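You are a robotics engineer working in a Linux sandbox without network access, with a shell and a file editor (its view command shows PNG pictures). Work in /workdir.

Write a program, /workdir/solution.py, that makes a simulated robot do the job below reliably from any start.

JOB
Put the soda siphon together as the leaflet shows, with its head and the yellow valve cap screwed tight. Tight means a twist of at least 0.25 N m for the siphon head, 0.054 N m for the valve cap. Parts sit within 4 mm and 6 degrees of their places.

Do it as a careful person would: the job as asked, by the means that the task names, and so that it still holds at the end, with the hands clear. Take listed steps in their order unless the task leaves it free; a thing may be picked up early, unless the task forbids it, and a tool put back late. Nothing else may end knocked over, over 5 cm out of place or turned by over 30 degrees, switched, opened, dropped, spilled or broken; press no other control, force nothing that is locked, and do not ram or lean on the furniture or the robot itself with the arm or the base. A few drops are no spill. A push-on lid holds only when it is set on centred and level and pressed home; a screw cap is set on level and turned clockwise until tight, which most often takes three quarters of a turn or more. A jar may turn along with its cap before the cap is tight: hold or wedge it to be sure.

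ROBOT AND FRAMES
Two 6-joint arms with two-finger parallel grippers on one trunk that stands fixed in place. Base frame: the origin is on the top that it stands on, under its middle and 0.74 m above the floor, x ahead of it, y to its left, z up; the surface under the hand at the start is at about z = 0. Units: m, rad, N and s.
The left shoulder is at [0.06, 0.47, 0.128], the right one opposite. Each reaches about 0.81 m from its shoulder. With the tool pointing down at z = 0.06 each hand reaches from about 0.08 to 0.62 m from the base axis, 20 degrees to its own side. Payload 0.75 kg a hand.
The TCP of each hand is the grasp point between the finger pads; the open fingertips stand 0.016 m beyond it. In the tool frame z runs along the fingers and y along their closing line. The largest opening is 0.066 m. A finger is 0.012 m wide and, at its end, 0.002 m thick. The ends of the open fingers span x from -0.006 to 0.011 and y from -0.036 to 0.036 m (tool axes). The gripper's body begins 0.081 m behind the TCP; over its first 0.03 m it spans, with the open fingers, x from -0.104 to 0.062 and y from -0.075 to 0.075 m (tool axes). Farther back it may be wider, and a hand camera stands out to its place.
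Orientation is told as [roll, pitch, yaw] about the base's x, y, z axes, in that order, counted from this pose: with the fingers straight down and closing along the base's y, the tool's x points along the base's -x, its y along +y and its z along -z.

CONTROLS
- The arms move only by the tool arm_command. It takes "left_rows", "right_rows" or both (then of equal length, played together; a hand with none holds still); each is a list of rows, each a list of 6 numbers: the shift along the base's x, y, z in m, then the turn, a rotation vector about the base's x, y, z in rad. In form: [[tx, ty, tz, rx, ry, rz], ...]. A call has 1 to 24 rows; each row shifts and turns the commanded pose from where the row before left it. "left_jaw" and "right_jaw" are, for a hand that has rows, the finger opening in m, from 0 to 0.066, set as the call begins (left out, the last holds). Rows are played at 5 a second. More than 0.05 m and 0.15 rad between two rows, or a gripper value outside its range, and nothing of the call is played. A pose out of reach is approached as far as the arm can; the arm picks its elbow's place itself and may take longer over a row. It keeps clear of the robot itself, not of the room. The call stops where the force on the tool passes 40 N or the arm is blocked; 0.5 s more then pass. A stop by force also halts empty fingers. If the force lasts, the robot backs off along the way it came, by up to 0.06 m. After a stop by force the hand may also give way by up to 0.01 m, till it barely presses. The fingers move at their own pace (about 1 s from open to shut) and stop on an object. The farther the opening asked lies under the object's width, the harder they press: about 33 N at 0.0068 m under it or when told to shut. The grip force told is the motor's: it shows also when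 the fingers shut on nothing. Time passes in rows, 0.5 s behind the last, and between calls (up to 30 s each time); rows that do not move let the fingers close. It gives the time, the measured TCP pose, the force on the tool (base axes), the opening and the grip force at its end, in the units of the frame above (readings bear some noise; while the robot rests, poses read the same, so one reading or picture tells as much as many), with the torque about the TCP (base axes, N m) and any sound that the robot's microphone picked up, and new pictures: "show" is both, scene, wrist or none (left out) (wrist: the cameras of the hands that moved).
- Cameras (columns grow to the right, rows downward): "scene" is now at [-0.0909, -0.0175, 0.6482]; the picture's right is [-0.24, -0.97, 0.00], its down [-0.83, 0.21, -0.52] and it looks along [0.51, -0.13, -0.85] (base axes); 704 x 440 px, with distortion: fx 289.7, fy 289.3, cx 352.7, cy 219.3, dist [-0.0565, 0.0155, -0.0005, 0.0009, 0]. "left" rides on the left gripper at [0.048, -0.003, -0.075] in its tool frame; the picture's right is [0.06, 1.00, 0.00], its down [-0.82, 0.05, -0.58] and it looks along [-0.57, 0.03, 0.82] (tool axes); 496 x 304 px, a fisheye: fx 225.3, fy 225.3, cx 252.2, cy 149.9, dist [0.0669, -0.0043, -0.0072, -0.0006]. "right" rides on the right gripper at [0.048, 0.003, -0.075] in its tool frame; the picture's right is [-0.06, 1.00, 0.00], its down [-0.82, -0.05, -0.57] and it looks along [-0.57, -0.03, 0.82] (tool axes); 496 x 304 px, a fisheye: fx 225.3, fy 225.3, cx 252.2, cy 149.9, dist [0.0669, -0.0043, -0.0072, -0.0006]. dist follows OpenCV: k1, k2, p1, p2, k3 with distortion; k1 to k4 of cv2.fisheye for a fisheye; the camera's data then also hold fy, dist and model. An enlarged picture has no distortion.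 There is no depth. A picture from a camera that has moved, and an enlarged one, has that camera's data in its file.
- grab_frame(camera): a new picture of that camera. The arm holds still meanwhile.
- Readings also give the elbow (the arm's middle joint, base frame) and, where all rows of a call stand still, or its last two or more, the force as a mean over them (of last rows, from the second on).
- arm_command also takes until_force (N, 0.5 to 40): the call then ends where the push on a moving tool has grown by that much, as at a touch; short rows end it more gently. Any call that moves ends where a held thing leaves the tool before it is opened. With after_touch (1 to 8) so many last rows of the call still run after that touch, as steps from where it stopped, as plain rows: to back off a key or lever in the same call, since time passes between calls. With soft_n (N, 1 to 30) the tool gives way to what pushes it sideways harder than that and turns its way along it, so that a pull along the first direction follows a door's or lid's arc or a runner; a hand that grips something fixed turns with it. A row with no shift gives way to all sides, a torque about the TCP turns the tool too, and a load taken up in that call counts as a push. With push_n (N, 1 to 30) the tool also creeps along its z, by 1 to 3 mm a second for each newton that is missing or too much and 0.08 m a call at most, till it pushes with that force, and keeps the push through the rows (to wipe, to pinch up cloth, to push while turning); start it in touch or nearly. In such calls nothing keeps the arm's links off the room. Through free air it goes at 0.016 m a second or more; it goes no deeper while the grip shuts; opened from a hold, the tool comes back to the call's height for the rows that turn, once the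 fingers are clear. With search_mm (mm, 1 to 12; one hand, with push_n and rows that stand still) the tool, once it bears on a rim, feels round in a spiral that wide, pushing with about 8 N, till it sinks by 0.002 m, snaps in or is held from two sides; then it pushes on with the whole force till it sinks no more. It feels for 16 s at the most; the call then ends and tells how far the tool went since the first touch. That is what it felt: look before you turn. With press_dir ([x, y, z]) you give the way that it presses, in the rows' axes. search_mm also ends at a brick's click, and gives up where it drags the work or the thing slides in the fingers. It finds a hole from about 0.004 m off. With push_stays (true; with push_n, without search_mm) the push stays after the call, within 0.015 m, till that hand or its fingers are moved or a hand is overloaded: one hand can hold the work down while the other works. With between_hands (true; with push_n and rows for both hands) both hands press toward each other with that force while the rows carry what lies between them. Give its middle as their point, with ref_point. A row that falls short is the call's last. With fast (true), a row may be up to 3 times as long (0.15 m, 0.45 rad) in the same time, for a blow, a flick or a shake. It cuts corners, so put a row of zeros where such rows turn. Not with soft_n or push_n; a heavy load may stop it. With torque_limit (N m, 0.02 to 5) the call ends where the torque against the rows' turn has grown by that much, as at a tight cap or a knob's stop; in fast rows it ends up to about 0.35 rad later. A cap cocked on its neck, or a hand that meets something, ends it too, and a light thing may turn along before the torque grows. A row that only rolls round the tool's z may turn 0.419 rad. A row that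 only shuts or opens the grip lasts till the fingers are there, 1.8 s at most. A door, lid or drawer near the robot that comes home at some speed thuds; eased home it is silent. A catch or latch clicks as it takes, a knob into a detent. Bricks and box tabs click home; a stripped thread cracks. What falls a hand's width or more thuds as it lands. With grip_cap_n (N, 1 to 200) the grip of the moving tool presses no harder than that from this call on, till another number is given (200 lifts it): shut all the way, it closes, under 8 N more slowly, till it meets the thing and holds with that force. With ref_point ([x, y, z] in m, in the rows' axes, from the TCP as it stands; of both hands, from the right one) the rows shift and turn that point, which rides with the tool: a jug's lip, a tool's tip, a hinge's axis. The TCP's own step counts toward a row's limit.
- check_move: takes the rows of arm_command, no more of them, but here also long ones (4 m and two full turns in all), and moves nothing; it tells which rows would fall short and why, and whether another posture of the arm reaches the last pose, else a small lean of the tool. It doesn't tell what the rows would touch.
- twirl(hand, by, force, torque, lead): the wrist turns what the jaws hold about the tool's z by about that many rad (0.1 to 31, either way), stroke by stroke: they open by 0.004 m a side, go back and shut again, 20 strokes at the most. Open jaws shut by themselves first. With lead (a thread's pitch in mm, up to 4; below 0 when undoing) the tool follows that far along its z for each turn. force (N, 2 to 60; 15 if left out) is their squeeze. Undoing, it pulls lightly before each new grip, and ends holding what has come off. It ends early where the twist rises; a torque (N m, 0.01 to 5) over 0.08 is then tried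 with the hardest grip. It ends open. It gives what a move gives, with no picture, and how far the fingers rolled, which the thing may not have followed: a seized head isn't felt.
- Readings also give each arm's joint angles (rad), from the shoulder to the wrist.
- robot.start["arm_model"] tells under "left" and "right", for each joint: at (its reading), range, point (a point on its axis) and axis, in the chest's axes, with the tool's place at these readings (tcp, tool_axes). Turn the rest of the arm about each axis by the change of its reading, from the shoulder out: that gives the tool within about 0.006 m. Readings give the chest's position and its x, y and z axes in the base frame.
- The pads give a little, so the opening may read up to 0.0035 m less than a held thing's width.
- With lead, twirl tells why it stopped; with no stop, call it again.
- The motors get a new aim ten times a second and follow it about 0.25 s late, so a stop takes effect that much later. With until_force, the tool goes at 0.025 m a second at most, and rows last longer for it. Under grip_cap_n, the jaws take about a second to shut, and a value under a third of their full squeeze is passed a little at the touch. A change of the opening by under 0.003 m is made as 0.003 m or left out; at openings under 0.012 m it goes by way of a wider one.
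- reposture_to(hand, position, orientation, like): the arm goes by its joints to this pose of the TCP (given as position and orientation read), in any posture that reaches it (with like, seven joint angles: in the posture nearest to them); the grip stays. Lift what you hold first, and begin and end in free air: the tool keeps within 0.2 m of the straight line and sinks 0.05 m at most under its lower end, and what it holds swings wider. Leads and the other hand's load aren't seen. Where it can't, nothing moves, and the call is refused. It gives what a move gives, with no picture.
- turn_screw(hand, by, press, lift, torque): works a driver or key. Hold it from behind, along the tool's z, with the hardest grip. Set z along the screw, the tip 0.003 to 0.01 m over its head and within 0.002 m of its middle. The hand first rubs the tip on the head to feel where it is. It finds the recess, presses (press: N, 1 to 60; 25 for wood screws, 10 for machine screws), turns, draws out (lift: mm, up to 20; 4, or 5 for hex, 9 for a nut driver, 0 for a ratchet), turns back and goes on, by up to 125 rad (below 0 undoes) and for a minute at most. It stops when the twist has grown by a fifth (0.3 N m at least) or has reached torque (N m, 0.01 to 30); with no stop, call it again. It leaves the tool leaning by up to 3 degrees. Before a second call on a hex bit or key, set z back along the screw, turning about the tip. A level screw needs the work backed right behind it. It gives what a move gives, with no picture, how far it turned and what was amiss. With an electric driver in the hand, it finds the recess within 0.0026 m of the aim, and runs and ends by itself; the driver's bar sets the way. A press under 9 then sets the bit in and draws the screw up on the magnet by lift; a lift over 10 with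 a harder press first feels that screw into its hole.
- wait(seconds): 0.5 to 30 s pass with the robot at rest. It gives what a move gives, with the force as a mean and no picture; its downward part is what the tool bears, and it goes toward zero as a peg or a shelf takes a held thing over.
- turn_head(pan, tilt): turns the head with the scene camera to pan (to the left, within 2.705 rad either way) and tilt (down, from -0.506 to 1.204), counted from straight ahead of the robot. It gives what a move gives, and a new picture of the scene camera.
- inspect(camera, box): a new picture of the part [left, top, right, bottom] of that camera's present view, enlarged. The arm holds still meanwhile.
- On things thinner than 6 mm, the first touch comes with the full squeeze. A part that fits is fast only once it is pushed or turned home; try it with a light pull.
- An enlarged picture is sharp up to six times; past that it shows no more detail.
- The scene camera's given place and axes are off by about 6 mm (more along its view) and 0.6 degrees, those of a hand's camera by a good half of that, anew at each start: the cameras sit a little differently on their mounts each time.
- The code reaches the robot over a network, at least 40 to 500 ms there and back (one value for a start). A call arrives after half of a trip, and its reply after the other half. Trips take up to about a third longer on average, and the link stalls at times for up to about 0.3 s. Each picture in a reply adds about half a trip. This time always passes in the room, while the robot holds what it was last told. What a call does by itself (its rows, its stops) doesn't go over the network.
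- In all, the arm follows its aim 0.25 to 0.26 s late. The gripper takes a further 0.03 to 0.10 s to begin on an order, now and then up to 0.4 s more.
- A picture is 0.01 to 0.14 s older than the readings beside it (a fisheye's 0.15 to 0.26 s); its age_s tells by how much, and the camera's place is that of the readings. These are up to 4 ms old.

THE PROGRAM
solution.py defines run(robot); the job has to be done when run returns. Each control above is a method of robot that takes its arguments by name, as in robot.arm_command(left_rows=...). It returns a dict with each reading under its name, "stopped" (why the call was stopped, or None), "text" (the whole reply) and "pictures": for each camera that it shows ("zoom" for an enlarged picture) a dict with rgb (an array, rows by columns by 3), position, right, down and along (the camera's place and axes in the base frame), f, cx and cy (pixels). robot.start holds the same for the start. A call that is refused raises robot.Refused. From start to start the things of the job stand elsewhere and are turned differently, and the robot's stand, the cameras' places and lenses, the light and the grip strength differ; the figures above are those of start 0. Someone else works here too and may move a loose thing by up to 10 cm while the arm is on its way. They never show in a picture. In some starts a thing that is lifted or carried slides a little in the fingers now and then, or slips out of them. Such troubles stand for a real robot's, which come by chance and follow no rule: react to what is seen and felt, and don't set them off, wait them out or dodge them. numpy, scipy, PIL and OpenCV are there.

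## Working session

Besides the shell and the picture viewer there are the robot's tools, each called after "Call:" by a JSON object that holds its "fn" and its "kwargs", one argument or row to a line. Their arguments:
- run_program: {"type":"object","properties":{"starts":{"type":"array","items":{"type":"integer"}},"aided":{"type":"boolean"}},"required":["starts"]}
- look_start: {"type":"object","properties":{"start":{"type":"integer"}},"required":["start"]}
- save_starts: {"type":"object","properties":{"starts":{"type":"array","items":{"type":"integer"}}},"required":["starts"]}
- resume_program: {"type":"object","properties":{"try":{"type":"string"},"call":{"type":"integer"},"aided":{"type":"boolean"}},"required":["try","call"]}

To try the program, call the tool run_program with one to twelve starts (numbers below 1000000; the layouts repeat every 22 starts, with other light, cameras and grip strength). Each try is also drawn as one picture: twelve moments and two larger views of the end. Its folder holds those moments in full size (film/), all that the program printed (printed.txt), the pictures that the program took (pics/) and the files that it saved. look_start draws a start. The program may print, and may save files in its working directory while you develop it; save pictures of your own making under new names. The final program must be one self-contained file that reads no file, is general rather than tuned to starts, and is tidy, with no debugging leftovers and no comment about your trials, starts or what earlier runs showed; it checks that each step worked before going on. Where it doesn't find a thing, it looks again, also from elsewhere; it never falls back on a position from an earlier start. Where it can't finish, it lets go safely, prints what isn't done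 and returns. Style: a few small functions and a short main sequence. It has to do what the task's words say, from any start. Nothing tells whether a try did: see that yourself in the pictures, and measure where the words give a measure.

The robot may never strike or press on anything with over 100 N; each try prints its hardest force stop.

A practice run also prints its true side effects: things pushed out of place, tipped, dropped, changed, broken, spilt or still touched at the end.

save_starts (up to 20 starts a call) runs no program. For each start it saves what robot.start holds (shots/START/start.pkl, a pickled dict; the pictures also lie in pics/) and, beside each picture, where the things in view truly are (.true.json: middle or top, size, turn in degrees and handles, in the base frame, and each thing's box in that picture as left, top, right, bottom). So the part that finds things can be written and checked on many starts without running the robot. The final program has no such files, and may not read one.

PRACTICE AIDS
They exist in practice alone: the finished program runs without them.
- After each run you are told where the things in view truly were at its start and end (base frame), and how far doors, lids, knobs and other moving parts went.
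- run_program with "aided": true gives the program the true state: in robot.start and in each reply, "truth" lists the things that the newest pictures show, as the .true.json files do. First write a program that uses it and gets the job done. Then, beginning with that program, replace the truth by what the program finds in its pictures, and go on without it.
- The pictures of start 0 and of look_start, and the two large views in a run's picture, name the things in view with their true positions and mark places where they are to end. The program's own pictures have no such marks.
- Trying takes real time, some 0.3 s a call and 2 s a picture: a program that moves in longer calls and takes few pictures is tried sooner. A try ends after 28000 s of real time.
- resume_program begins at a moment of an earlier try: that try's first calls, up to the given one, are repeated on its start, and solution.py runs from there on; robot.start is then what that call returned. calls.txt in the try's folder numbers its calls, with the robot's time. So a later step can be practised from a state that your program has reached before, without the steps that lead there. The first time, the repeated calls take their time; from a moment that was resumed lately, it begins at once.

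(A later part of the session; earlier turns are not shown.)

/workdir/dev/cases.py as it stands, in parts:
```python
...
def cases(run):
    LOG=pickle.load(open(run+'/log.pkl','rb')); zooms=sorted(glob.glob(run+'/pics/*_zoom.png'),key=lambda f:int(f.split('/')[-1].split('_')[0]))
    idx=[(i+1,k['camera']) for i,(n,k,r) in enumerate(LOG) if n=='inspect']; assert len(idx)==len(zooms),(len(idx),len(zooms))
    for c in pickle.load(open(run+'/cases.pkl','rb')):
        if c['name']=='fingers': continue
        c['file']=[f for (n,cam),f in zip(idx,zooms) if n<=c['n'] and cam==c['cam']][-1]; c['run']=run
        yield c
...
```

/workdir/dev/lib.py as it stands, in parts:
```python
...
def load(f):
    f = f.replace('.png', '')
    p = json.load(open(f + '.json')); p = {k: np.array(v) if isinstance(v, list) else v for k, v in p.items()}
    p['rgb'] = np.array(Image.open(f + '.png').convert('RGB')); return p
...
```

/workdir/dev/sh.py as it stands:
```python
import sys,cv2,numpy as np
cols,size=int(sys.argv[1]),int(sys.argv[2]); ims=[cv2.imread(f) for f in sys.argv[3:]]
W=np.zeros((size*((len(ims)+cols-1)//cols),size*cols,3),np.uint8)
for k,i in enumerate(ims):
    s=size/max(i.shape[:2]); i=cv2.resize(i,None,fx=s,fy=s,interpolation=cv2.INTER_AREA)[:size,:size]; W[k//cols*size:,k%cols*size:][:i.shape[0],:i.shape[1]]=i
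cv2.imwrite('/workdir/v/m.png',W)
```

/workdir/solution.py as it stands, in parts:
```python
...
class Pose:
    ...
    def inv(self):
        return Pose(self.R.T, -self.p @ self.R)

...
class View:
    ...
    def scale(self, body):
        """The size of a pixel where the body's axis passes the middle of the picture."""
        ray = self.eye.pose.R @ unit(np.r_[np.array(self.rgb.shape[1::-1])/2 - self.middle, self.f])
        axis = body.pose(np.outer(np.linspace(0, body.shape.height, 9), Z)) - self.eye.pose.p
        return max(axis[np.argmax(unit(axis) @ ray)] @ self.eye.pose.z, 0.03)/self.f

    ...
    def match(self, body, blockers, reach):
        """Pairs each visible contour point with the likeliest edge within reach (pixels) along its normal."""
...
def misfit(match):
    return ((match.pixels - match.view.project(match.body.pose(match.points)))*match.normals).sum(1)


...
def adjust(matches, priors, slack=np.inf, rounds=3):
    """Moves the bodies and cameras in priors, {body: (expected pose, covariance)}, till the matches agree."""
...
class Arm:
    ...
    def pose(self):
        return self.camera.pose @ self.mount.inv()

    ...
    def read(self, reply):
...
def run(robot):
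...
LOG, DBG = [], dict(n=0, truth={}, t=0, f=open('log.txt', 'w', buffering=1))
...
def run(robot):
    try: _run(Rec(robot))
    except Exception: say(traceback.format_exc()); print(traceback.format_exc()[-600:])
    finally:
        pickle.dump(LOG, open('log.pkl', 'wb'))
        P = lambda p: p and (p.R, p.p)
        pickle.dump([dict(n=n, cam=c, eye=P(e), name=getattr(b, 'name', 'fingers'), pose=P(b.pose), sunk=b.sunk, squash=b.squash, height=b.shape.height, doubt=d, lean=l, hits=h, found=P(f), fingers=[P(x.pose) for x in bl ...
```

```bash
cd /workdir && sed -n 15,165p runs/019_start5/log.txt | grep "see\|SETB\|check\|locate\|jaws 0.0 " | cut -c1-260 | sed 's/off\[.*//'
```

```text
[ 33   35s   51w   7c] ==== checkpoint neck sleeve call 33
[ 38   66s   60w   8c]   see l.sle 88/204 d11.4  | [-65.1 333.1  33.5] tilt [ 0.  -0.1] true [-63. 337.  34.] 0 y-94.0 
[ 41   73s   64w   9c]   see l.sle 81/238 d9.9, ODDS l.sleeve  | [-65.1 333.1  33.5] tilt [ 0.  -0.1] true [-63. 337.  34.] 0 y-94.0 
[ 43   75s   66w   9c]   see l.sle 87/175 d10.0  | [-68.  329.3  33.5] tilt [ 0.1 -0. ] true [-63. 337.  34.] 0 y-94.0 
[ 55   88s   75w   9c]   see l.sle 77/266 d6.1  | [-68.7 324.9  33.5] tilt [ 0.3 -0.1] true [-63. 337.  34.] 0 y-94.0 
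[ 68  106s   85w   9c] left jaws 0.0 {'grip_cap_n': 200} -> 0.0332 29.0
[ 78  117s   99w   9c]   see l.sle 79/292 d3.1  | [-68.2 321.2  68.9] tilt [ 1.4 -0.6] true [-64. 335.  70.] 0 y-95.0 
[ 84  133s  114w  10c]   see r.bot 87/249 d9.7  | [ -0.1  -0.1 111. ] tilt [ 0.  -0.1] true [  0.   0. 111.] 0 y-124.0 
[ 90  147s  133w  11c]   see l.bot 88/230 d13.4, r.bot 89/214 d0.5, s.bot 89/216 d8.8, l.sle 80/283 d0.2, r.sle 94/70 d0.7, s.sle 6/166 d27.6  | [  5.5   9.6 290.6] tilt [-2.1  0.4] true [  5.  11. 290.] 3 y-79.0 
[ 95  154s  143w  13c]   see l.bot 84/221 d0.9, r.bot 94/256 d0.6, s.bot 91/183 d0.8, l.sle 84/377 d0.1, r.sle 94/127 d0.9, s.sle 25/30 d0.2  | [ -0.8   1.2 264.1] tilt [-0.   0.2] true [ -2.   2. 264.] 0 y-79.0 
[103  163s  156w  14c]   see l.bot 84/235 d0.7, r.bot 86/246 d0.5, s.bot 92/182 d0.2, l.sle 85/397 d0.0, r.sle 82/166 d0.8, s.sle 46/35 d5.9  | [  0.1  -0.5 256.3] tilt [-0.1 -0. ] true [ -1.   0. 256.] 1 y-79.0 
[116  178s  173w  16c]   see l.bot 78/223 d0.6, r.bot 85/224 d0.2, s.bot 93/118 d0.4, l.sle 74/308 d0.1, r.sle 90/141 d1.1, s.sle 0/0 d-1.0  | [ -0.2  -0.6 238.5] tilt [0.5 0.1] true [ -1.   0. 239.] 0 y-79.0 
[125  188s  187w  17c]   see l.bot 81/191 d0.7, r.bot 87/211 d0.7, s.bot 73/27 d0.7, l.sle 73/181 d0.1, r.sle 95/79 d0.6, s.sle 0/0 d-1.0  | [ -0.4  -0.9 207.5] tilt [0.9 0.2] true [ -1.   0. 208.] 1 y-80.0 
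[131  198s  197w  18c]   see l.bot 86/143 d0.9, r.bot 85/181 d0.5, s.bot 93/109 d1.0, l.sle 80/213 d0.7, r.sle 81/185 d0.7, s.sle 82/129 d0.6  | [ -0.2  -1.3 199.5] tilt [0.2 0.1] true [  0.  -1. 200.] 0 y-83.0 
[131  198s  197w  18c] ==== checkpoint sealing ring call 131
[139  229s  214w  19c]   see l.rin 94/159 d13.2  | [-68.5 271.8  35. ] tilt [ 0. -0.] true [-68. 267.  35.] 0 y-94.0 
[142  234s  217w  19c]   see l.rin 96/215 d0.9  | [-68.5 271.5  35. ] tilt [ 0. -0.] true [-68. 267.  35.] 0 y-94.0 
[168  263s  248w  19c]   see l.rin 94/221 d0.7  | [-68.5 271.6  35. ] tilt [ 0. -0.] true [-68. 267.  35.] 0 y-94.0 
[179  282s  271w  19c] left jaws 0.0 {'grip_cap_n': 8} -> 0.0345 5.2
[184  287s  280w  20c]   see l.rin 50/158 d10.7  | [-73.5 272.5  29.2] tilt [0.3 1.6] true [-69. 270.  35.] 1 y-106.0 
[189  303s  298w  20c]   see r.bot 86/147 d1.1  | [  0.   0. 111.] tilt [-0.  0.] true [  0.   0. 111.] 0 y-124.0 
[195  317s  322w  25c]   see l.bot 43/172 d14.1, r.bot 85/133 d0.6, s.bot 84/119 d0.9, l.sle 47/182 d14.2, r.sle 86/125 d0.4, s.sle 58/121 d0.0, l.rin 67/124 d1.0, r.rin 60/91 d15.5, s.rin 20/81 d6.6  | [-12.7   4.7 268.6] tilt [0.6 2.5] true [-15.   2. 269.] 
[200  326s  338w  29c]   see l.bot 27/216 d12.5, r.bot 91/158 d0.9, s.bot 82/113 d2.1, l.sle 26/192 d11.7, r.sle 75/163 d0.1, s.sle 54/99 d0.1, l.rin 65/141 d0.9, r.rin 70/126 d2.4, s.rin 24/105 d3.2  | [  1.1   1.2 242.3] tilt [0.7 0.4] true [ -1.  -2. 244.] 
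[208  338s  355w  32c]   see l.bot 18/167 d5.0, r.bot 85/135 d0.7, s.bot 85/109 d0.7, l.sle 10/187 d8.3, r.sle 76/162 d0.1, s.sle 53/82 d0.4, l.rin 60/147 d0.9, r.rin 64/147 d1.7, s.rin 25/117 d3.1  | [ -1.6  -0.9 241.9] tilt [0.2 0.3] true [ -4.  -3. 243.] 1 
[218  352s  380w  37c]   see l.bot 6/175 d5.6, r.bot 88/153 d1.2, s.bot 70/95 d1.2, l.sle 57/75 d2.6, r.sle 77/108 d0.2, s.sle 30/57 d6.8, l.rin 63/145 d0.6, r.rin 64/143 d2.3, s.rin 20/122 d4.2  | [ -1.9   0.  232.4] tilt [-2.5  0.3] true [ -3.  -3. 234.] 3 y
[224  364s  397w  40c]   see l.bot 27/144 d4.8, r.bot 79/171 d1.3, s.bot 83/125 d1.9, l.rin 65/211 d15.4, r.rin 26/167 d4.5, s.rin 60/173 d2.9  | [ -1.3  -1.3 231.7] tilt [-6.6  8.8] true [ -2.  -2. 232.] 14 y-35.0 
[224  364s  397w  40c] SETBACK the sealing ring does not sit in its place
[234  402s  420w  40c]   see s.bot 90/189 d3.2  | [  0.1  -0.  111. ] tilt [0. 0.] true [  0.   0. 111.] 0 y-123.0
[236  404s  422w  41c]   see s.tub 85/182 d1.8  | [-72.3 200.3 108. ] tilt [ 0. -0.] true [-72. 199. 108.] 0 y-94.0
[238  407s  424w  41c]   see s.hea 82/317 d7.9  | [-168.8  -52.3   35.5] tilt [ 0. -0.] true [-171.  -58.   36.] 0 y-83.0
[240  409s  426w  41c]   see s.rin 87/157 d5.5  | [ -0.7   4.1 231.4] tilt [-8.4 10.1] true [ -2.  -2. 232.] 14 y-35.0
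[242  411s  428w  41c]   see s.cap 100/82 d3.1  | [ -12.7 -156.8    9. ] tilt [-0. -0.] true [ -13. -166.    9.] 0 y-126.0
[247  424s  436w  42c]   see r.rin 87/190 d8.5  | [ -2.   -3.2 231.6] tilt [-8.3  9.8] true [ -2.  -2. 232.] 14 y-35.0 
[250  429s  439w  42c]   see r.rin 86/215 d0.9  | [ -2.1  -4.  231.1] tilt [-8.2  9.9] true [ -2.  -2. 232.] 14 y-35.0 
[262  443s  447w  42c]   see r.rin 82/224 d0.5  | [ -2.3  -4.3 230.8] tilt [-8.2  9.8] true [ -2.  -2. 232.] 14 y-35.0 
[266  451s  452w  42c] right jaws 0.0 {'grip_cap_n': 8} -> 0.031 4.7
[270  455s  457w  43c]   see r.rin 71/164 d1.4  | [ -2.5  -4.2 240.7] tilt [-8.2  9.5] true [ -2.  -1. 240.] 13 y-36.0 
[275  470s  472w  44c]   see l.bot 51/196 d19.0  | [ -0.1  -0.2 111. ] tilt [ 0.1 -0.1] true [  0.   0. 111.] 0 y-123.0 
[280  478s  488w  47c]   see r.bot 80/70 d0.9, l.bot 81/139 d0.9, s.bot 47/165 d10.5, r.sle 83/153 d1.3, l.sle 77/119 d1.0, s.sle 53/165 d12.1, r.rin 86/110 d0.3, l.rin 69/71 d2.1, s.rin 58/69 d6.0  | [  1.9   3.  262.3] tilt [-0.5 -0.4] true [  2.   3. 262.] 
[285  487s  500w  48c]   see r.bot 94/96 d0.4, l.bot 83/150 d1.0, s.bot 88/122 d2.1, r.sle 86/133 d0.7, l.sle 81/161 d0.5, s.sle 91/107 d0.2, r.rin 82/146 d1.0, l.rin 83/95 d1.0, s.rin 85/78 d1.8  | [ -1.4  -0.  245.3] tilt [0.  0.2] true [ -2.   0. 245.] 1 y-
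[293  496s  512w  49c]   see r.bot 96/123 d0.5, l.bot 80/157 d0.7, s.bot 93/124 d1.3, r.sle 83/126 d0.5, l.sle 77/157 d0.3, s.sle 92/108 d0.0, r.rin 85/153 d0.9, l.rin 83/107 d0.8, s.rin 79/83 d0.9  | [ -0.4  -0.6 240.5] tilt [ 0.1 -0. ] true [ -1.   0. 241.] 
[301  504s  524w  51c]   see r.bot 94/101 d0.3, l.bot 82/158 d1.3, s.bot 91/115 d1.7, r.sle 93/71 d0.5, l.sle 76/75 d0.1, s.sle 85/64 d0.3, r.rin 82/133 d0.9, l.rin 75/108 d1.3, s.rin 71/82 d0.9  | [ -0.8  -1.  229.7] tilt [ 0.2 -0. ] true [ -1.  -1. 230.] 1 y
[307  514s  534w  51c]   see l.bot 85/178 d0.9, r.bot 88/121 d1.1, s.bot 91/139 d2.5, l.rin 90/163 d0.6, r.rin 85/162 d1.0, s.rin 94/178 d0.9  | [ -1.   -0.8 228.1] tilt [-0.2  0.1] true [ -1.  -1. 228.] 0 y-66.0 
[307  514s  534w  51c] ==== checkpoint riser tube call 307
[314  539s  548w  52c]   see r.tub 86/155 d3.7  | [-70.2 199.9 108. ] tilt [0.1 0. ] true [-72. 199. 108.] 0 y-94.0 
[317  544s  552w  53c]   see r.tub 86/181 d0.5  | [-71.3 198.4 108. ] tilt [0.1 0. ] true [-72. 199. 108.] 0 y-94.0 
[329  558s  559w  53c]   see r.tub 92/182 d0.3  | [-72.4 196.8 108. ] tilt [0.3 0. ] true [-72. 199. 108.] 0 y-94.0 
[336  568s  565w  53c] right jaws 0.0 {'grip_cap_n': 200} -> 0.0164 29.2
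[346  578s  576w  53c]   see r.tub 76/107 d1.1  | [-70.3 198.4 153.1] tilt [-1.3 -0.5] true [-73. 200. 146.] 0 y-93.0 
[351  593s  588w  54c]   see l.bot 85/152 d5.0  | [ -0.   -0.1 111. ] tilt [ 0. -0.] true [  0.   0. 111.] 0 y-123.0 
[356  602s  599w  55c]   see l.bot 80/123 d2.7, s.bot 89/97 d2.4, l.rin 96/79 d1.5, s.rin 83/127 d1.2, l.tub 88/84 d12.6, s.tub 84/95 d11.9  | [ -1.8  10.5 359.8] tilt [1.8 1.1] true [ -2.  10. 359.] 2 y-104.0 
[360  608s  606w  55c]   see l.bot 82/130 d0.8, s.bot 90/125 d1.7, l.rin 95/121 d0.8, s.rin 90/165 d1.0, l.tub 91/78 d2.4, s.tub 77/99 d0.9  | [ -1.6  -1.2 349.1] tilt [-0.1 -0.1] true [ -2.  -1. 348.] 0 y-104.0 
[368  617s  615w  56c]   see l.bot 81/133 d0.4, s.bot 91/119 d1.4, l.rin 95/144 d0.4, s.rin 90/160 d1.0, l.tub 78/79 d2.1, s.tub 80/103 d1.0  | [ -2.4   0.4 343.2] tilt [-0.2  0.2] true [ -3.   0. 342.] 0 y-103.0 
[379  629s  635w  57c]   see l.bot 78/135 d0.7, s.bot 94/124 d1.4, l.rin 92/96 d1.1, s.rin 94/147 d0.8, l.tub 88/80 d2.1, s.tub 76/102 d2.8  | [ -0.2  -0.  324.9] tilt [-0.   0.2] true [ -1.   0. 324.] 0 y-104.0 
[393  645s  679w  58c]   see l.bot 82/139 d0.5, s.bot 88/127 d1.6, l.rin 93/93 d1.9, s.rin 90/143 d1.4, l.tub 84/82 d0.7, s.tub 90/103 d2.2  | [ -1.6  -2.4 257.2] tilt [-0.  -0.2] true [ -2.  -3. 255.] 0 y-104.0 
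[408  660s  740w  61c]   see r.bot 2/37 d5.8, l.bot 85/127 d1.6, s.bot 84/125 d1.5, r.rin 27/199 d3.6, l.rin 79/93 d1.3, s.rin 89/145 d0.7, r.tub 41/124 d7.2, l.tub 61/109 d2.6, s.tub 66/98 d2.7  | [ -1.4  -3.8 183.4] tilt [-0.9 -0.1] true [ -2.  -3. 184.] 1 y
[419  675s  781w  64c]   see r.bot 52/71 d3.8, l.bot 82/137 d1.0, s.bot 83/126 d1.6, r.rin 41/126 d1.5, l.rin 72/104 d1.3, s.rin 88/110 d0.6, r.tub 0/0 d-1.0, l.tub 53/65 d3.4, s.tub 58/60 d3.2  | [ -1.4  -4.3 152.2] tilt [-0.4  0. ] true [ -1.  -3. 153.] 0 y-
[425  686s  795w  66c]   see l.bot 66/178 d1.1, r.bot 89/100 d7.3, s.bot 80/122 d1.9, l.tub 80/70 d2.1, r.tub 69/88 d3.7, s.tub 77/72 d2.9  | [ -0.3   1.8 146.7] tilt [ 0.2 -0.1] true [ -1.   1. 147.] 0 y-108.0 
[425  686s  795w  66c] SETBACK the riser tube does not sit in its place
[435  720s  810w  67c]   see s.bot 88/194 d2.7  | [  0.1   0.  111. ] tilt [-0.  0.] true [  0.   0. 111.] 0 y-123.0
[437  722s  812w  67c]   see s.tub 81/119 d0.5  | [  1.2   1.8 146.8] tilt [ 0.5 -1.4] true [ -1.   1. 147.] 0 y-108.0
[439  725s  814w  67c]   see s.hea 87/301 d9.9  | [-168.1  -50.3   35.5] tilt [ 0. -0.] true [-171.  -58.   36.] 0 y-83.0
[441  727s  816w  67c]   see s.cap 97/84 d4.4  | [ -11.1 -153.8    9. ] tilt [-0. -0.] true [ -13. -166.    9.] 0 y-126.0
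[446  741s  823w  68c]   see r.tub 83/101 d3.2  | [  3.4   2.  143.6] tilt [ 1.6 -1.2] true [ -1.   1. 147.] 0 y-108.0 
[449  746s  826w  68c]   see r.tub 78/97 d2.1  | [  3.1   0.2 144. ] tilt [ 1.7 -1.2] true [ -1.   1. 147.] 0 y-108.0 
[460  759s  833w  69c]   see r.tub 91/100 d0.4  | [  3.    0.7 143.6] tilt [ 1.8 -1.1] true [ -1.   1. 147.] 0 y-108.0 
[463  764s  837w  69c] right jaws 0.0 {'grip_cap_n': 200} -> 0.0327 28.5
[463  764s  837w  69c] SETBACK the fingers missed the riser tube
```

```bash
cd /workdir && sed -n 1,30p runs/019_start5/log.txt | cut -c1-250; R=runs/019_start5; python3 dev/sh.py 4 400 $R/o00[5-9]_left_fing* $R/o038_l* $R/o041_l* $R/o055_l* $R/o078_l* $R/o168_l* $R/o184_l*
```

```text
[  2    4s    3w   0c] left move by [-30.  30.  -0.] to [256.  81. 297.] err [-2.5  3.6 10.3] [-0.5 -0.4 -0.2] q [-1.11  0.32  0.86  0.    1.95 -1.1 ] w 0.066
[  4   14s    9w   0c] left move by [ 17. 365. -37.] to [270. 450. 270.] err [ 1.9 -2.2 -3.2] [-0.   0.3  0.2] q [-0.09 -0.41  1.85 -0.01  1.8  -0.1 ] w 0.066
[  5   17s   10w   0c] left jaws 0.03 {} -> 0.03 0.0
[  7   20s   12w   1c] left jaws 0.066 {} -> 0.066 0.1
[  9   23s   15w   1c] right move by [-30. -30.   0.] to [ 254. -243.  298.] err [-1.  -1.   2.7] [-0.  -0.1  0.1] q [ 0.87 -0.18  1.53 -0.    1.8   0.86] w 0.066
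[ 11   30s   20w   1c] right move by [ -33. -206.   29.] to [ 220. -450.  330.] err [0.  0.4 1.6] [ 0.4 -0.   0.1] q [ 0.11 -0.52  1.71  0.02  2.05  0.11] w 0.066
[ 12   32s   21w   1c] right jaws 0.03 {} -> 0.03 0.1
[ 14   35s   24w   1c] right jaws 0.066 {} -> 0.066 0.0
[ 17   35s   27w   1c]   locate s.bot 90/256 d7.8 (array([197., -83., 111.]), -100) (array([198., -95., 111.]), -124.0)
[ 22   35s   34w   3c]   locate s.tub 8/199 d4.0, s.tub 10/131 d4.5, s.tub 84/162 d3.9 (array([125., 112., 108.]), -82) (array([126., 102., 108.]), -94.0)
[ 27   35s   44w   7c]   locate s.hea 12/312 d2.7, s.hea 23/160 d2.5, s.hea 13/366 d0.5, s.hea 86/320 d3.7 (array([  29., -141.,   35.]), -82) (array([  27., -153.,   36.]), -83.0)
[ 29   35s   47w   7c]   locate s.sle 92/207 d0.6 (array([135., 253.,  34.]), -90) (array([135., 242.,  34.]), -94.0)
[ 31   35s   49w   7c]   locate s.rin 91/165 d1.7 (array([131., 183.,  35.]), -87) (array([130., 172.,  35.]), -94.0)
[ 33   35s   51w   7c]   locate s.cap 97/61 d3.4 (array([ 185., -246.,    9.]), -81) (array([ 185., -261.,    9.]), -126.0)
[ 33   35s   51w   7c] ==== checkpoint neck sleeve call 33
[ 34   55s   53w   8c] left jaws 0.061 {} -> 0.0611 0.1
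[ 36   65s   58w   8c] left move by [-105. -169. -134.] to [166. 279. 134.] err [-1.5  2.   1.4] [ 0.1  0.2 -0.3] q [-0.55 -0.35  2.37 -0.58  1.38  2.08] w 0.0611
[ 38   66s   60w   8c]   see l.sle 88/204 d11.4  | [-65.1 333.1  33.5] tilt [ 0.  -0.1] true [-63. 337.  34.] 0 y-94.0 off[ 0.6  1.4 -0.4 -1.6  2.4 -0.8]
[ 39   71s   62w   8c] left move by [-19. -13. -45.] to [141. 266.  93.] err [-0.6  0.1 -1.3] [0.3 0.2 0.2] q [-0.67 -0.47  2.62 -0.68  0.98  1.84] w 0.0611
[ 41   73s   64w   9c]   see l.sle 81/238 d9.9, ODDS l.sleeve  | [-65.1 333.1  33.5] tilt [ 0.  -0.1] true [-63. 337.  34.] 0 y-94.0 off[ 0.6  1.4 -0.4 -1.6  2.4 -0.8]
[ 43   75s   66w   9c]   see l.sle 87/175 d10.0  | [-68.  329.3  33.5] tilt [ 0.1 -0. ] true [-63. 337.  34.] 0 y-94.0 off[ 1.3  1.3 -0.6 -2.7  3.1 -1. ]
[ 53   87s   73w   9c] left glide by [-11.  -14.2 -27.8] err [-0.2  0.5  0.8] [ 0.2  0.3 -0.2] left 30 27 23 20 16 12 8 5 1 1 side 0.4 1.1 0.3 0.2 0.4 1.2 0.8 1.3 0.5 0.5 F [-0.6, -0.9, -0.2] w 0.0611
[ 55   88s   75w   9c]   see l.sle 77/266 d6.1  | [-68.7 324.9  33.5] tilt [ 0.3 -0.1] true [-63. 337.  34.] 0 y-94.0 off[ 1.3  0.9 -0.9 -3.4  3.3 -1.2]
[ 67  103s   83w   9c] left glide by [-1.7 -2.4 -4.4] err [-0.5 -0.6 -0.3] [-1.9 -0.  -0.5] left 1 0 -0 -0 -1 -0 0 0 -1 -1 -1 -1 side 2.1 0.9 0.7 1.2 1.1 0.7 0.5 0.4 1.8 1.7 0.0 0.5 F [0.5, -1.9, -0.5] w 0.0611
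[ 68  106s   85w   9c] left jaws 0.0 {'grip_cap_n': 200} -> 0.0332 29.0
[ 76  115s   96w   9c] left glide by [ 0.  0. 36.] err [-0.6 -0.3 -0.6] [-0.7  0.7 -0.3] left 30 24 17 11 4 1 1 1 side 0.5 0.5 0.5 0.4 0.3 1.1 0.4 0.6 F [1.6, -0.7, 0.4] w 0.0332
[ 78  117s   99w   9c]   see l.sle 79/292 d3.1  | [-68.2 321.2  68.9] tilt [ 1.4 -0.6] true [-64. 335.  70.] 0 y-95.0 off[ 1.3  0.7 -1.1 -4.1  3.  -1.5]
[ 79  119s  100w   9c] right jaws 0.066 {} -> 0.066 0.0
[ 82  132s  112w  10c] right move by [-126.  307.  -52.] to [  93. -142.  280.] err [ 0.2 -0.4 -2. ] [-0.5 -0.2 -0.1] q [ 1.86 -0.27  1.85 -0.69  1.42  1.39] w 0.066
[ 84  133s  114w  10c]   see r.bot 87/249 d9.7  | [ -0.1  -0.1 111. ] tilt [ 0.  -0.1] true [  0.   0. 111.] 0 y-124.0 off[-0.6  0.5 -0.7 -0.2 -1.  -0.4]
```

View /workdir/v/m.png

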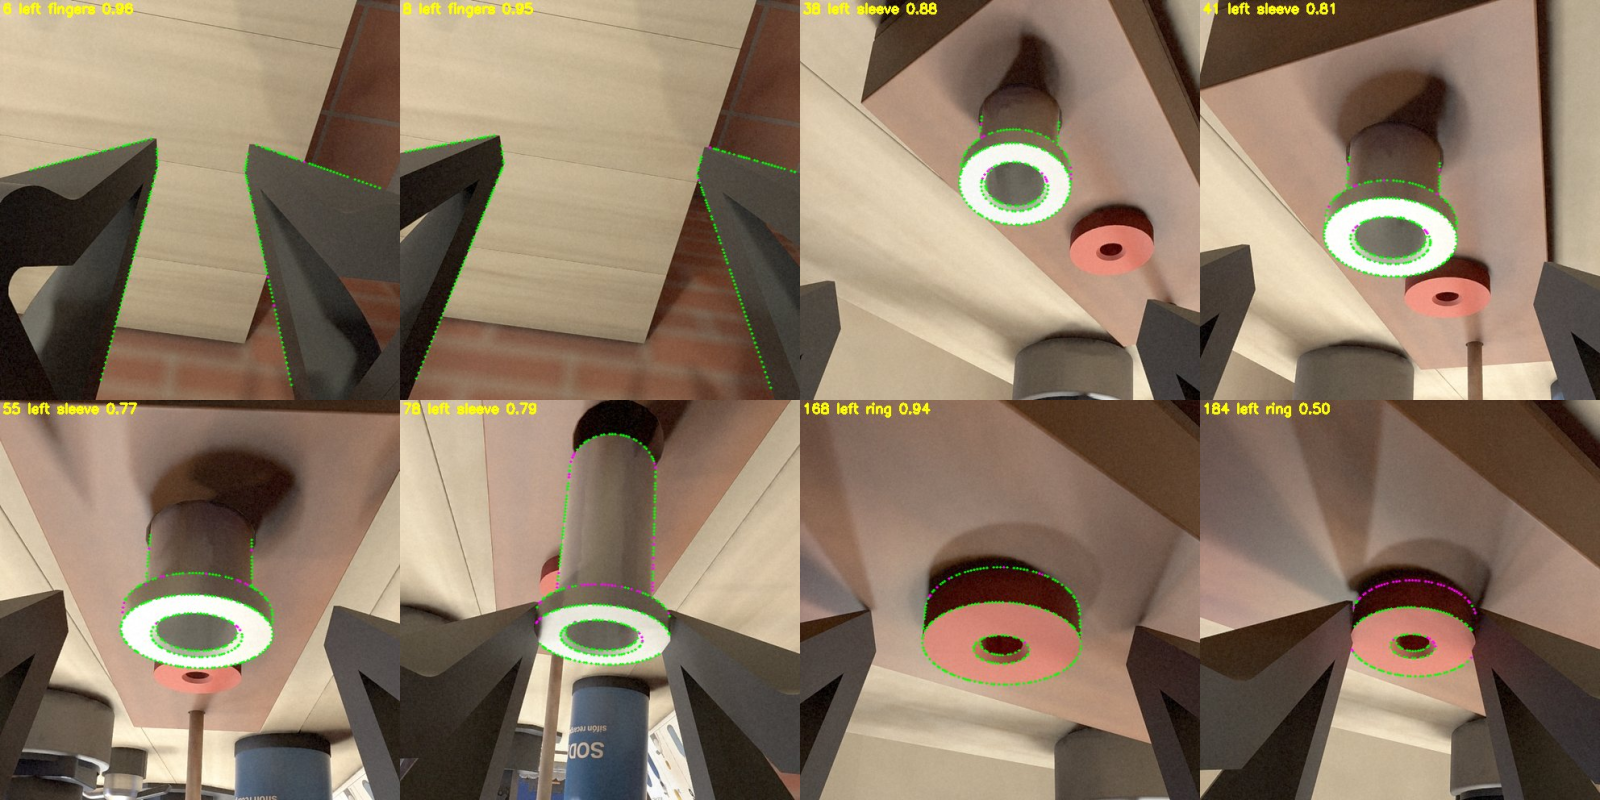

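```bash
cd /workdir && cat dev/lib.py | head -30; python3 - <<'E'
import pickle,numpy as np
np.set_printoptions(precision=1,suppress=True,linewidth=200)
C=pickle.load(open('runs/019_start5/cases.pkl','rb'))
for c in C:
    if c['n'] in (38,41,43,55,78,139,142,168,184) and c['found']:
        R,p=c['eye']; 
        print(c['n'],c['name'],'eye',p*1e3,'exp in cam',(c['pose'][1]-p)@R*1e3,'found',(c['found'][1]-p)@R*1e3,'axis exp',np.degrees(c['pose'][0][:,2]@R),'found',np.degrees(c['found'][0][:,2]@R), 'world',c['found'][1]*1e3)
E
sed -n 44,60p runs/019_start5/log.txt | cut -c1-330
```

```text
import pickle, json, glob, os, time, sys
for f in ('a_geom','b_vision','c_arm','d_cell'): exec(open(f'/workdir/src/{f}.py').read())
from PIL import Image
np.set_printoptions(precision=1, suppress=True, linewidth=220)
class Fake:
    def __init__(s, k): s.start = pickle.load(open(f'/workdir/shots/{k%22}/start.pkl','rb'))
def load(f):
    f = f.replace('.png', '')
    p = json.load(open(f + '.json')); p = {k: np.array(v) if isinstance(v, list) else v for k, v in p.items()}
    p['rgb'] = np.array(Image.open(f + '.png').convert('RGB')); return p
def trace(run, side):
    arm = Arm(Fake(int(run.split('start')[-1])), side); cmd = arm.frames(arm.aim)[-1]; out = []; aim = arm.aim
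    for i, (n, k, r) in enumerate(pickle.load(open(run + '/log.pkl', 'rb'))):
        if side + '_position' not in r: continue
        rows = k.get(side + '_rows', [])
        for row in rows: cmd = cmd.moved(np.array(row[:3]), row[3:])
        arm.read(r); aim = arm.solve(cmd, arm.q)
        tau = -arm.jacobian(arm.q, arm.pose.p).T @ np.r_[r[side+'_force'], r[side+'_wrist_torque']]
        out.append((i + 1, r['time'], len(rows), aim, arm.q.copy(), tau))
    return out
38 neck sleeve eye [224.3 336.4 173.7] exp in cam [  4.1 -68.1 155.2] found [  9.2 -77.  160.4] axis exp [ -2.   53.7 -19.8] found [ -4.9  54.6 -16.8] world [137.1 248.3  45.7]
41 neck sleeve eye [177.2 338.8 130.3] exp in cam [  1.8 -34.9 118.5] found [ -0.4 -39.1 127.2] axis exp [ -2.1  53.6 -20.1] found [ -2.5  54.1 -18.7] world [126.7 246.3  49.1]
43 neck sleeve eye [177.1 338.9 130.3] exp in cam [  1.9 -34.9 118.5] found [ -0.3 -39.1 127.3] axis exp [ -2.1  53.6 -20.1] found [ -2.6  54.1 -18.8] world [126.6 246.2  49. ]
55 neck sleeve eye [140.1 331.9 107. ] exp in cam [  1.2 -17.8  97.8] found [  0.7 -21.  102.9] axis exp [ -2.1  53.6 -20.1] found [ -2.5  54.2 -18.6] world [127.7 243.8  51.2]
78 neck sleeve eye [119.  327.7 138.1] exp in cam [  0.6 -18.   95.9] found [  1.1 -20.3  98.2] axis exp [ -1.9  54.3 -18.1] found [ -3.6  55.  -15.7] world [128.1 241.1  88.3]
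139 sealing ring eye [240.9 234.4 159.5] exp in cam [  2.5 -76.5 157.1] found [ 12.5 -71.5 164.4] axis exp [ -2.   53.8 -19.5] found [ -2.9  53.6 -20. ] world [127.3 170.5  35.9]
142 sealing ring eye [216.1 228.  116.8] exp in cam [  0.5 -42.6 122.1] found [  0.9 -42.7 121.2] axis exp [ -1.5  53.6 -20.1] found [ -1.5  53.7 -19.8] world [129.6 181.1  34.3]
168 sealing ring eye [202.9 221.4  91.9] exp in cam [  0.6 -24.9  99.5] found [  0.6 -24.5  99. ] axis exp [ -1.6  53.7 -19.9] found [ -1.6  53.8 -19.7] world [128.9 180.8  34.6]
184 sealing ring eye [204.9 230.9  93.3] exp in cam [ -1.4 -22.7 103.6] found [  1.1 -23.5 114.2] axis exp [ -2.3  53.6 -20.1] found [ -2.3  52.5 -22.9] world [121.1 180.6  29.8]
[131  198s  197w  18c] ==== checkpoint sealing ring call 131
[134  214s  205w  19c] right move by [ 123. -310.   49.] to [ 220. -450.  330.] err [-0.3  0.7  1.8] [ 0.3 -0.1 -0.4] q [ 0.12 -0.53  1.72  0.02  2.05  0.11] w 0.066
[135  216s  206w  19c] left jaws 0.06 {} -> 0.0602 0.0
[137  227s  212w  19c] left move by [ -19.  265. -166.] to [168. 199. 119.] err [-0.9  0.3  2.8] [-0.   0.5  0. ] q [-0.85 -0.02  2.1  -0.51  1.33  2.21] w 0.0602
[139  229s  214w  19c]   see l.rin 94/159 d13.2  | [-68.5 271.8  35. ] tilt [ 0. -0.] true [-68. 267.  35.] 0 y-94.0 off[ 2.4 -1.5  1.2 -2.5  2.  -3.6]
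[140  233s  215w  19c] left move by [-24. -18. -42.] to [145. 189.  78.] err [ 0.3 -0.5  0.1] [-0.1 -0.4 -0.2] q [-0.94  0.02  2.22 -0.6   1.1   2.2 ] w 0.0602
[142  234s  217w  19c]   see l.rin 96/215 d0.9  | [-68.5 271.5  35. ] tilt [ 0. -0.] true [-68. 267.  35.] 0 y-94.0 off[ 2.4 -1.4  1.3 -2.8  2.  -3.4]
[166  262s  245w  19c] left glide by [-12.2  -5.9 -25.6] err [-0.5 -0.8  1.3] [-0.2  0.   0.2] left 25 21 18 14 10 6 3 2 1 1 1 1 1 1 1 1 1 1 1 1 1 1 1 1 side 0.9 0.2 0.7 0.3 0.6 0.5 0.6 0.1 0.5 1.1 1.2 1.3 1.3 1.3 1.3 1.4 1.3 1.4 1.4 1.4 1.4 1.4 1.4 1.4 F [-1.9, -0.5, 21.3] w 0.0601
[168  263s  248w  19c]   see l.rin 94/221 d0.7  | [-68.5 271.6  35. ] tilt [ 0. -0.] true [-68. 267.  35.] 0 y-94.0 off[ 2.4 -1.3  1.3 -2.8  1.9 -3.4]
[178  275s  262w  19c] left glide by [ 0.5  0.9 -0.8] err [-0.1 -0.7  0.8] [ 0.3  0.1 -0.1] left 1 1 1 1 1 1 1 1 1 1 side 0.1 0.1 0.1 0.2 0.1 0.2 0.2 0.2 0.3 0.3 F [-2.9, -3.7, 23.1] w 0.0601
[179  282s  271w  19c] left jaws 0.0 {'grip_cap_n': 8} -> 0.0345 5.2
[182  286s  276w  19c] left glide by [ 0.  0. 14.] err [ -0.6   6.3 -13.4] [1.7 0.1 0.1] left 13 13 13 side 3.6 5.8 6.3 F [0.7, -2.0, 3.0] w 0.0302
[184  287s  280w  20c]   see l.rin 50/158 d10.7  | [-73.5 272.5  29.2] tilt [0.3 1.6] true [-69. 270.  35.] 1 y-106.0 off[ 2.4 -1.4  1.3 -2.1  1.5 -3.5]
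[185  290s  282w  20c] right jaws 0.066 {} -> 0.066 0.0
[187  301s  295w  20c] right move by [-114.  282.  -52.] to [ 105. -168.  280.] err [-0.6 -1.2 -2. ] [-0.4  0.1  0. ] q [ 1.83 -0.45  2.   -0.64  1.3   1.18] w 0.066
[189  303s  298w  20c]   see r.bot 86/147 d1.1  | [  0.   0. 111.] tilt [-0.  0.] true [  0.   0. 111.] 0 y-124.0 off[-0.7  0.4 -0.7 -0.2  0.   0.5]
[191  315s  313w  20c] left move by [  56. -266.  235.] to [194. -76. 287.] err [-1.3 -0.4 -1.5] [-0.2  0.3 -0.1] q [-1.36  0.4   0.93 -0.01  1.24  0.12] w 0.0302
```

```bash
cd /workdir && ls runs/019_start5/pics | head -12; cat runs/019_start5/pics/041*.json | head -c 600; echo; R=runs/019_start5; python3 dev/sh.py 4 400 $R/o19[3-5]_left_{bot,sle,rin}* $R/o195_scene_ring* $R/o200_left_bot* $R/o208_left_bot* $R/o218_left_bot* $R/o218_right_ring*; ls $R/o19* $R/o20*
```

```text
000_left.json
000_left.png
000_right.json
000_right.png
000_scene.json
000_scene.png
001_scene.json
001_scene.png
008_zoom.json
008_zoom.png
010_zoom.json
010_zoom.png

runs/019_start5/o195_left_bottle.jpg
runs/019_start5/o195_left_ring.jpg
runs/019_start5/o195_left_sleeve.jpg
runs/019_start5/o195_right_bottle.jpg
runs/019_start5/o195_right_ring.jpg
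runs/019_start5/o195_right_sleeve.jpg
runs/019_start5/o195_scene_bottle.jpg
runs/019_start5/o195_scene_ring.jpg
runs/019_start5/o195_scene_sleeve.jpg
runs/019_start5/o200_left_bottle.jpg
runs/019_start5/o200_left_ring.jpg
runs/019_start5/o200_left_sleeve.jpg
runs/019_start5/o200_right_bottle.jpg
runs/019_start5/o200_right_ring.jpg
runs/019_start5/o200_right_sleeve.jpg
runs/019_start5/o200_scene_bottle.jpg
runs/019_start5/o200_scene_ring.jpg
runs/019_start5/o200_scene_sleeve.jpg
runs/019_start5/o208_left_bottle.jpg
runs/019_start5/o208_left_ring.jpg
runs/019_start5/o208_left_sleeve.jpg
runs/019_start5/o208_right_bottle.jpg
runs/019_start5/o208_right_ring.jpg
runs/019_start5/o208_right_sleeve.jpg
runs/019_start5/o208_scene_bottle.jpg
runs/019_start5/o208_scene_ring.jpg
runs/019_start5/o208_scene_sleeve.jpgcat: 'runs/019_start5/pics/041*.json': No such file or directory
```

View /workdir/v/m.png

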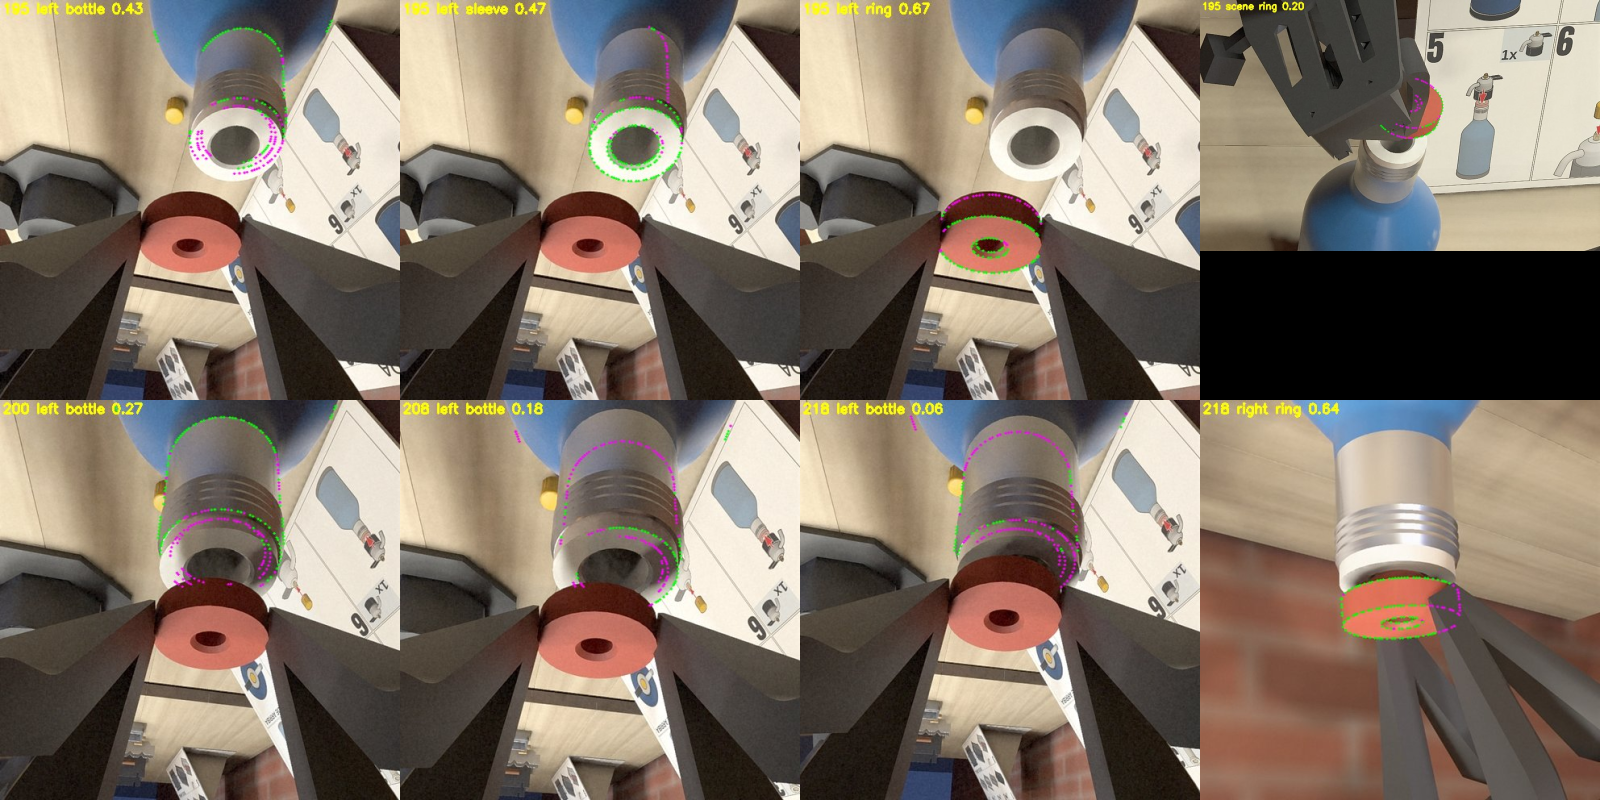

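```bash
cd /workdir && cat > dev/replay.py <<'E'
"""Replays a recorded run offline: Replay(run) is a robot that returns the recorded replies."""
import pickle, json, glob, os, numpy as np
from PIL import Image
class Done(BaseException): pass
def loadpic(f):
    p = json.load(open(f[:-4] + '.json')); p['rgb'] = np.array(Image.open(f).convert('RGB')); return p
class Replay:
    class Refused(Exception): pass
    def __init__(s, run, stop=10**9):
        k = run.rstrip('/').split('start')[-1]
        s.start = pickle.load(open(run + '/start.pkl' if os.path.exists(run + '/start.pkl') else f'/workdir/shots/{k}/start.pkl', 'rb'))
        s.log = pickle.load(open(run + '/log.pkl', 'rb')); s.n = 0; s.stop = stop
        pics = sorted(f for f in glob.glob(run + '/pics/*.png') if not os.path.basename(f).startswith('000'))
        pics.sort(key=lambda f: int(os.path.basename(f).split('_')[0]))
        s.pics = dict(zip([i for i, l in enumerate(s.log) if l[0] in ('inspect', 'turn_head', 'grab_frame')], pics))
    def __getattr__(s, name):
        if name.startswith('__'): raise AttributeError(name)
        def f(**k):
            if s.n >= min(s.stop, len(s.log)): raise Done
            n, kk, r = s.log[s.n]
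            if n != name: print('diverged at', s.n + 1, n, name); raise Done
            r = dict(r)
            if s.n in s.pics: r['pictures'] = {s.pics[s.n].split('_')[-1][:-4]: loadpic(s.pics[s.n])}
            s.n += 1
            return r
        return f
E
mkdir -p /tmp/rp && cd /tmp/rp && cat > a.py <<'E'
import sys; sys.path.insert(0,'/workdir/dev')
from replay import *
src=open('/workdir/solution.py').read(); exec(src)
m0=merge
def merge(matches, match, priors):
    before={b:b.pose for b in priors}
    if DBG['n'] in (38,41,43,55):
        print(DBG['n'],'rms before',np.sqrt(np.average(misfit(match)**2,weights=match.weights)), 'sum w', match.weights.sum(), 'scale',match.view.scale(match.body)*1e3)
        for it in range(5):
            adjust([match],priors,rounds=1)
            print('  rms',np.sqrt(np.average(misfit(match)**2,weights=match.weights)).round(2), match.view.eye.pose.inv()(match.body.pose.p)*1e3, [( (b.pose-priors[b][0])@np.linalg.inv(priors[b][1])@(b.pose-priors[b][0])).round(1) for b in priors], (match.view.eye.pose-priors[match.view.eye][0])*1e3)
        for b,p in before.items(): b.pose=p
    return m0(matches,match,priors)
try: run(Replay('/workdir/runs/019_start5',57))
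except Done: pass
E
python3 a.py; tail -3 log.txt | cut -c1-200
```

```text
38 rms before 23.001687151741336 sum w 172.5435830571647 scale 0.24838342967157118
  rms 1.68 [  9.31 -76.34 159.13] [np.float64(0.0), np.float64(4.5), np.float64(0.0), np.float64(3.3)] [-0.43  0.68  4.18  8.18 64.55 11.21]
  rms 0.34 [  8.78 -73.2  152.4 ] [np.float64(0.0), np.float64(2.7), np.float64(0.0), np.float64(2.3)] [-2.62 -0.65 -1.74  2.44 68.79 13.96]
  rms 0.28 [  8.77 -73.33 152.54] [np.float64(0.0), np.float64(2.7), np.float64(0.0), np.float64(2.3)] [-2.58 -0.65 -1.59  2.32 68.68 13.77]
  rms 0.28 [  8.77 -73.33 152.54] [np.float64(0.0), np.float64(2.7), np.float64(0.0), np.float64(2.3)] [-2.58 -0.65 -1.58  2.33 68.66 13.77]
  rms 0.28 [  8.77 -73.33 152.54] [np.float64(0.0), np.float64(2.7), np.float64(0.0), np.float64(2.3)] [-2.58 -0.65 -1.58  2.33 68.66 13.77]
41 rms before 9.977217139574844 sum w 200.75762103491653 scale 0.20231553129049518
  rms 0.73 [ -0.3  -39.03 126.62] [np.float64(0.0), np.float64(4.5), np.float64(0.0), np.float64(6.8)] [ -0.47  -2.24   4.45 -15.91  13.12   7.44]
  rms 0.32 [ -0.43 -39.08 127.11] [np.float64(0.0), np.float64(4.9), np.float64(0.0), np.float64(7.7)] [ -0.52  -2.28   4.59 -15.94  14.31   7.55]
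  rms 2.13 [ -0.4  -37.93 122.95] [np.float64(0.0), np.float64(2.6), np.float64(0.0), np.float64(5.1)] [ -0.88  -1.86   2.43 -12.76  14.59   8.61]
  rms 0.34 [ -0.4  -37.59 121.78] [np.float64(0.0), np.float64(2.3), np.float64(0.0), np.float64(3.8)] [ -0.94  -1.79   1.78 -12.78  13.7    9.24]
  rms 0.32 [ -0.4  -37.63 121.91] [np.float64(0.0), np.float64(2.3), np.float64(0.0), np.float64(3.8)] [ -0.95  -1.8    1.84 -12.75  13.98   9.25]
43 rms before 7.351219461933227 sum w 144.8840175634282 scale 0.2698216388161129
  rms 0.49 [ -0.26 -39.04 126.88] [np.float64(0.0), np.float64(2.1), np.float64(0.0), np.float64(3.4)] [  0.35   0.59   4.81 -12.93  14.3   21.43]
  rms 0.39 [ -0.31 -38.95 126.86] [np.float64(0.0), np.float64(2.1), np.float64(0.0), np.float64(3.9)] [  0.36   0.52   4.66 -12.83  15.5   21.08]
  rms 0.58 [ -0.3  -37.75 122.56] [np.float64(0.0), np.float64(0.9), np.float64(0.0), np.float64(2.9)] [ -0.04  -0.49   2.12 -12.54  15.77  19.05]
  rms 0.28 [ -0.29 -37.4  121.3 ] [np.float64(0.0), np.float64(0.7), np.float64(0.0), np.float64(2.4)] [ -0.18  -0.77   1.37 -12.88  15.3   18.56]
  rms 0.28 [ -0.29 -37.42 121.36] [np.float64(0.0), np.float64(0.7), np.float64(0.0), np.float64(2.4)] [ -0.17  -0.76   1.4  -12.89  15.33  18.56]
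55 rms before 10.437084406636654 sum w 224.0594327780665 scale 0.18170207519503043
  rms 0.41 [  0.65 -20.95 103.03] [np.float64(0.0), np.float64(7.7), np.float64(0.0), np.float64(5.2)] [ -0.04  -2.48   3.24 -16.03   5.16   8.26]
  rms 0.75 [  0.64 -20.63 100.98] [np.float64(0.0), np.float64(6.0), np.float64(0.0), np.float64(4.7)] [ -0.32  -2.05   2.48 -13.72   6.41   8.75]
  rms 0.36 [  0.64 -20.58 100.71] [np.float64(0.0), np.float64(5.6), np.float64(0.0), np.float64(4.4)] [ -0.25  -1.99   2.38 -13.62   5.59   8.81]
  rms 0.36 [  0.64 -20.59 100.73] [np.float64(0.0), np.float64(5.7), np.float64(0.0), np.float64(4.4)] [ -0.27  -2.     2.38 -13.62   5.76   8.84]
  rms 0.36 [  0.64 -20.59 100.74] [np.float64(0.0), np.float64(5.7), np.float64(0.0), np.float64(4.4)] [ -0.27  -2.     2.39 -13.64   5.77   8.84]
[ 43   75s    8w   9c]   see l.sle 87/175 d10.0  | [-68.  329.3  33.5] tilt [ 0.1 -0. ] true [-63. 337.  34.] 0 y-94.0 off[ 1.3  1.3 -0.6 -2.7  3.1 -1. ]
[ 53   87s    8w   9c] left glide by [-11.  -14.2 -27.8] err [-0.2  0.5  0.8] [ 0.2  0.3 -0.2] left 30 27 23 20 16 12 8 5 1 1 side 0.4 1.1 0.3 0.2 0.4 1.2 0.8 1.3 0.5 0.5 F [-0.6, -0.9, -0.2] w 0.0611
[ 55   88s    9w   9c]   see l.sle 77/266 d6.1  | [-68.7 324.9  33.5] tilt [ 0.3 -0.1] true [-63. 337.  34.] 0 y-94.0 off[ 1.3  0.9 -0.9 -3.4  3.3 -1.2]
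```

```bash
cd /workdir && python3 - <<'E'
import pickle,numpy as np
np.set_printoptions(precision=3,suppress=True,linewidth=200)
L=pickle.load(open('runs/019_start13/log.pkl','rb'))
for i in (528,561):
    print([t for t in L[i][2]['truth'] if 'head' in t['name']])
for i in (526,527,531,538,546,554,560,562,563,564,635,636,643,660,683,689):
    r=L[i][2]; print(i+1,L[i][0],np.array(r['left_position']),np.degrees(r['left_orientation']).round(1),r['left_force'],r['left_wrist_torque'],'|',np.array(r['right_position']),r['right_force'],r['right_wrist_torque'],r['right_grip_width'])
print(L[527][2]['text'][:400])
E
R=runs/019_start13; python3 dev/sh.py 4 400 $R/o732_r* $R/o745_{right,left,scene}_cap* $R/o745_{right,left}_head* $R/o570_left_{head,bot}*
```

```text
[{'name': 'siphon head', 'centre': [0.17, -0.061, 0.242], 'size': [0.05, 0.115, 0.071], 'yaw': -41.0, 'tilt': 1, 'foot_top_z': [0.206, 0.279]}]
[{'name': 'siphon head', 'centre': [0.167, -0.06, 0.242], 'size': [0.05, 0.115, 0.071], 'yaw': -53.0, 'tilt': 1, 'foot_top_z': [0.206, 0.279]}]
527 arm_command [ 0.173 -0.054  0.184] [168.7  85.5 -64.9] [-0.8, -0.3, -0.2] [0.02, 0.1, 0.02] | [ 0.172 -0.053  0.24 ] [-1.0, -2.7, -0.4] [0.23, 0.07, 0.04] 0.0481
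528 arm_command [ 0.173 -0.055  0.185] [167.2  85.4 -66.6] [0.8, -1.8, 0.0] [0.01, -0.05, 0.26] | [ 0.172 -0.052  0.24 ] [0.2, 1.8, -0.6] [-0.02, 0.05, -0.19] 0.0481
532 arm_command [ 0.173 -0.055  0.185] [167.2  85.4 -66.5] [0.5, 0.4, 0.2] [0.09, 0.0, -0.09] | [ 0.172 -0.052  0.24 ] [0.9, -0.5, -0.3] [0.29, 0.15, 0.13] 0.0481Traceback (most recent call last):
  File "<stdin>", line 7, in <module>
KeyError: 'left_position'
```

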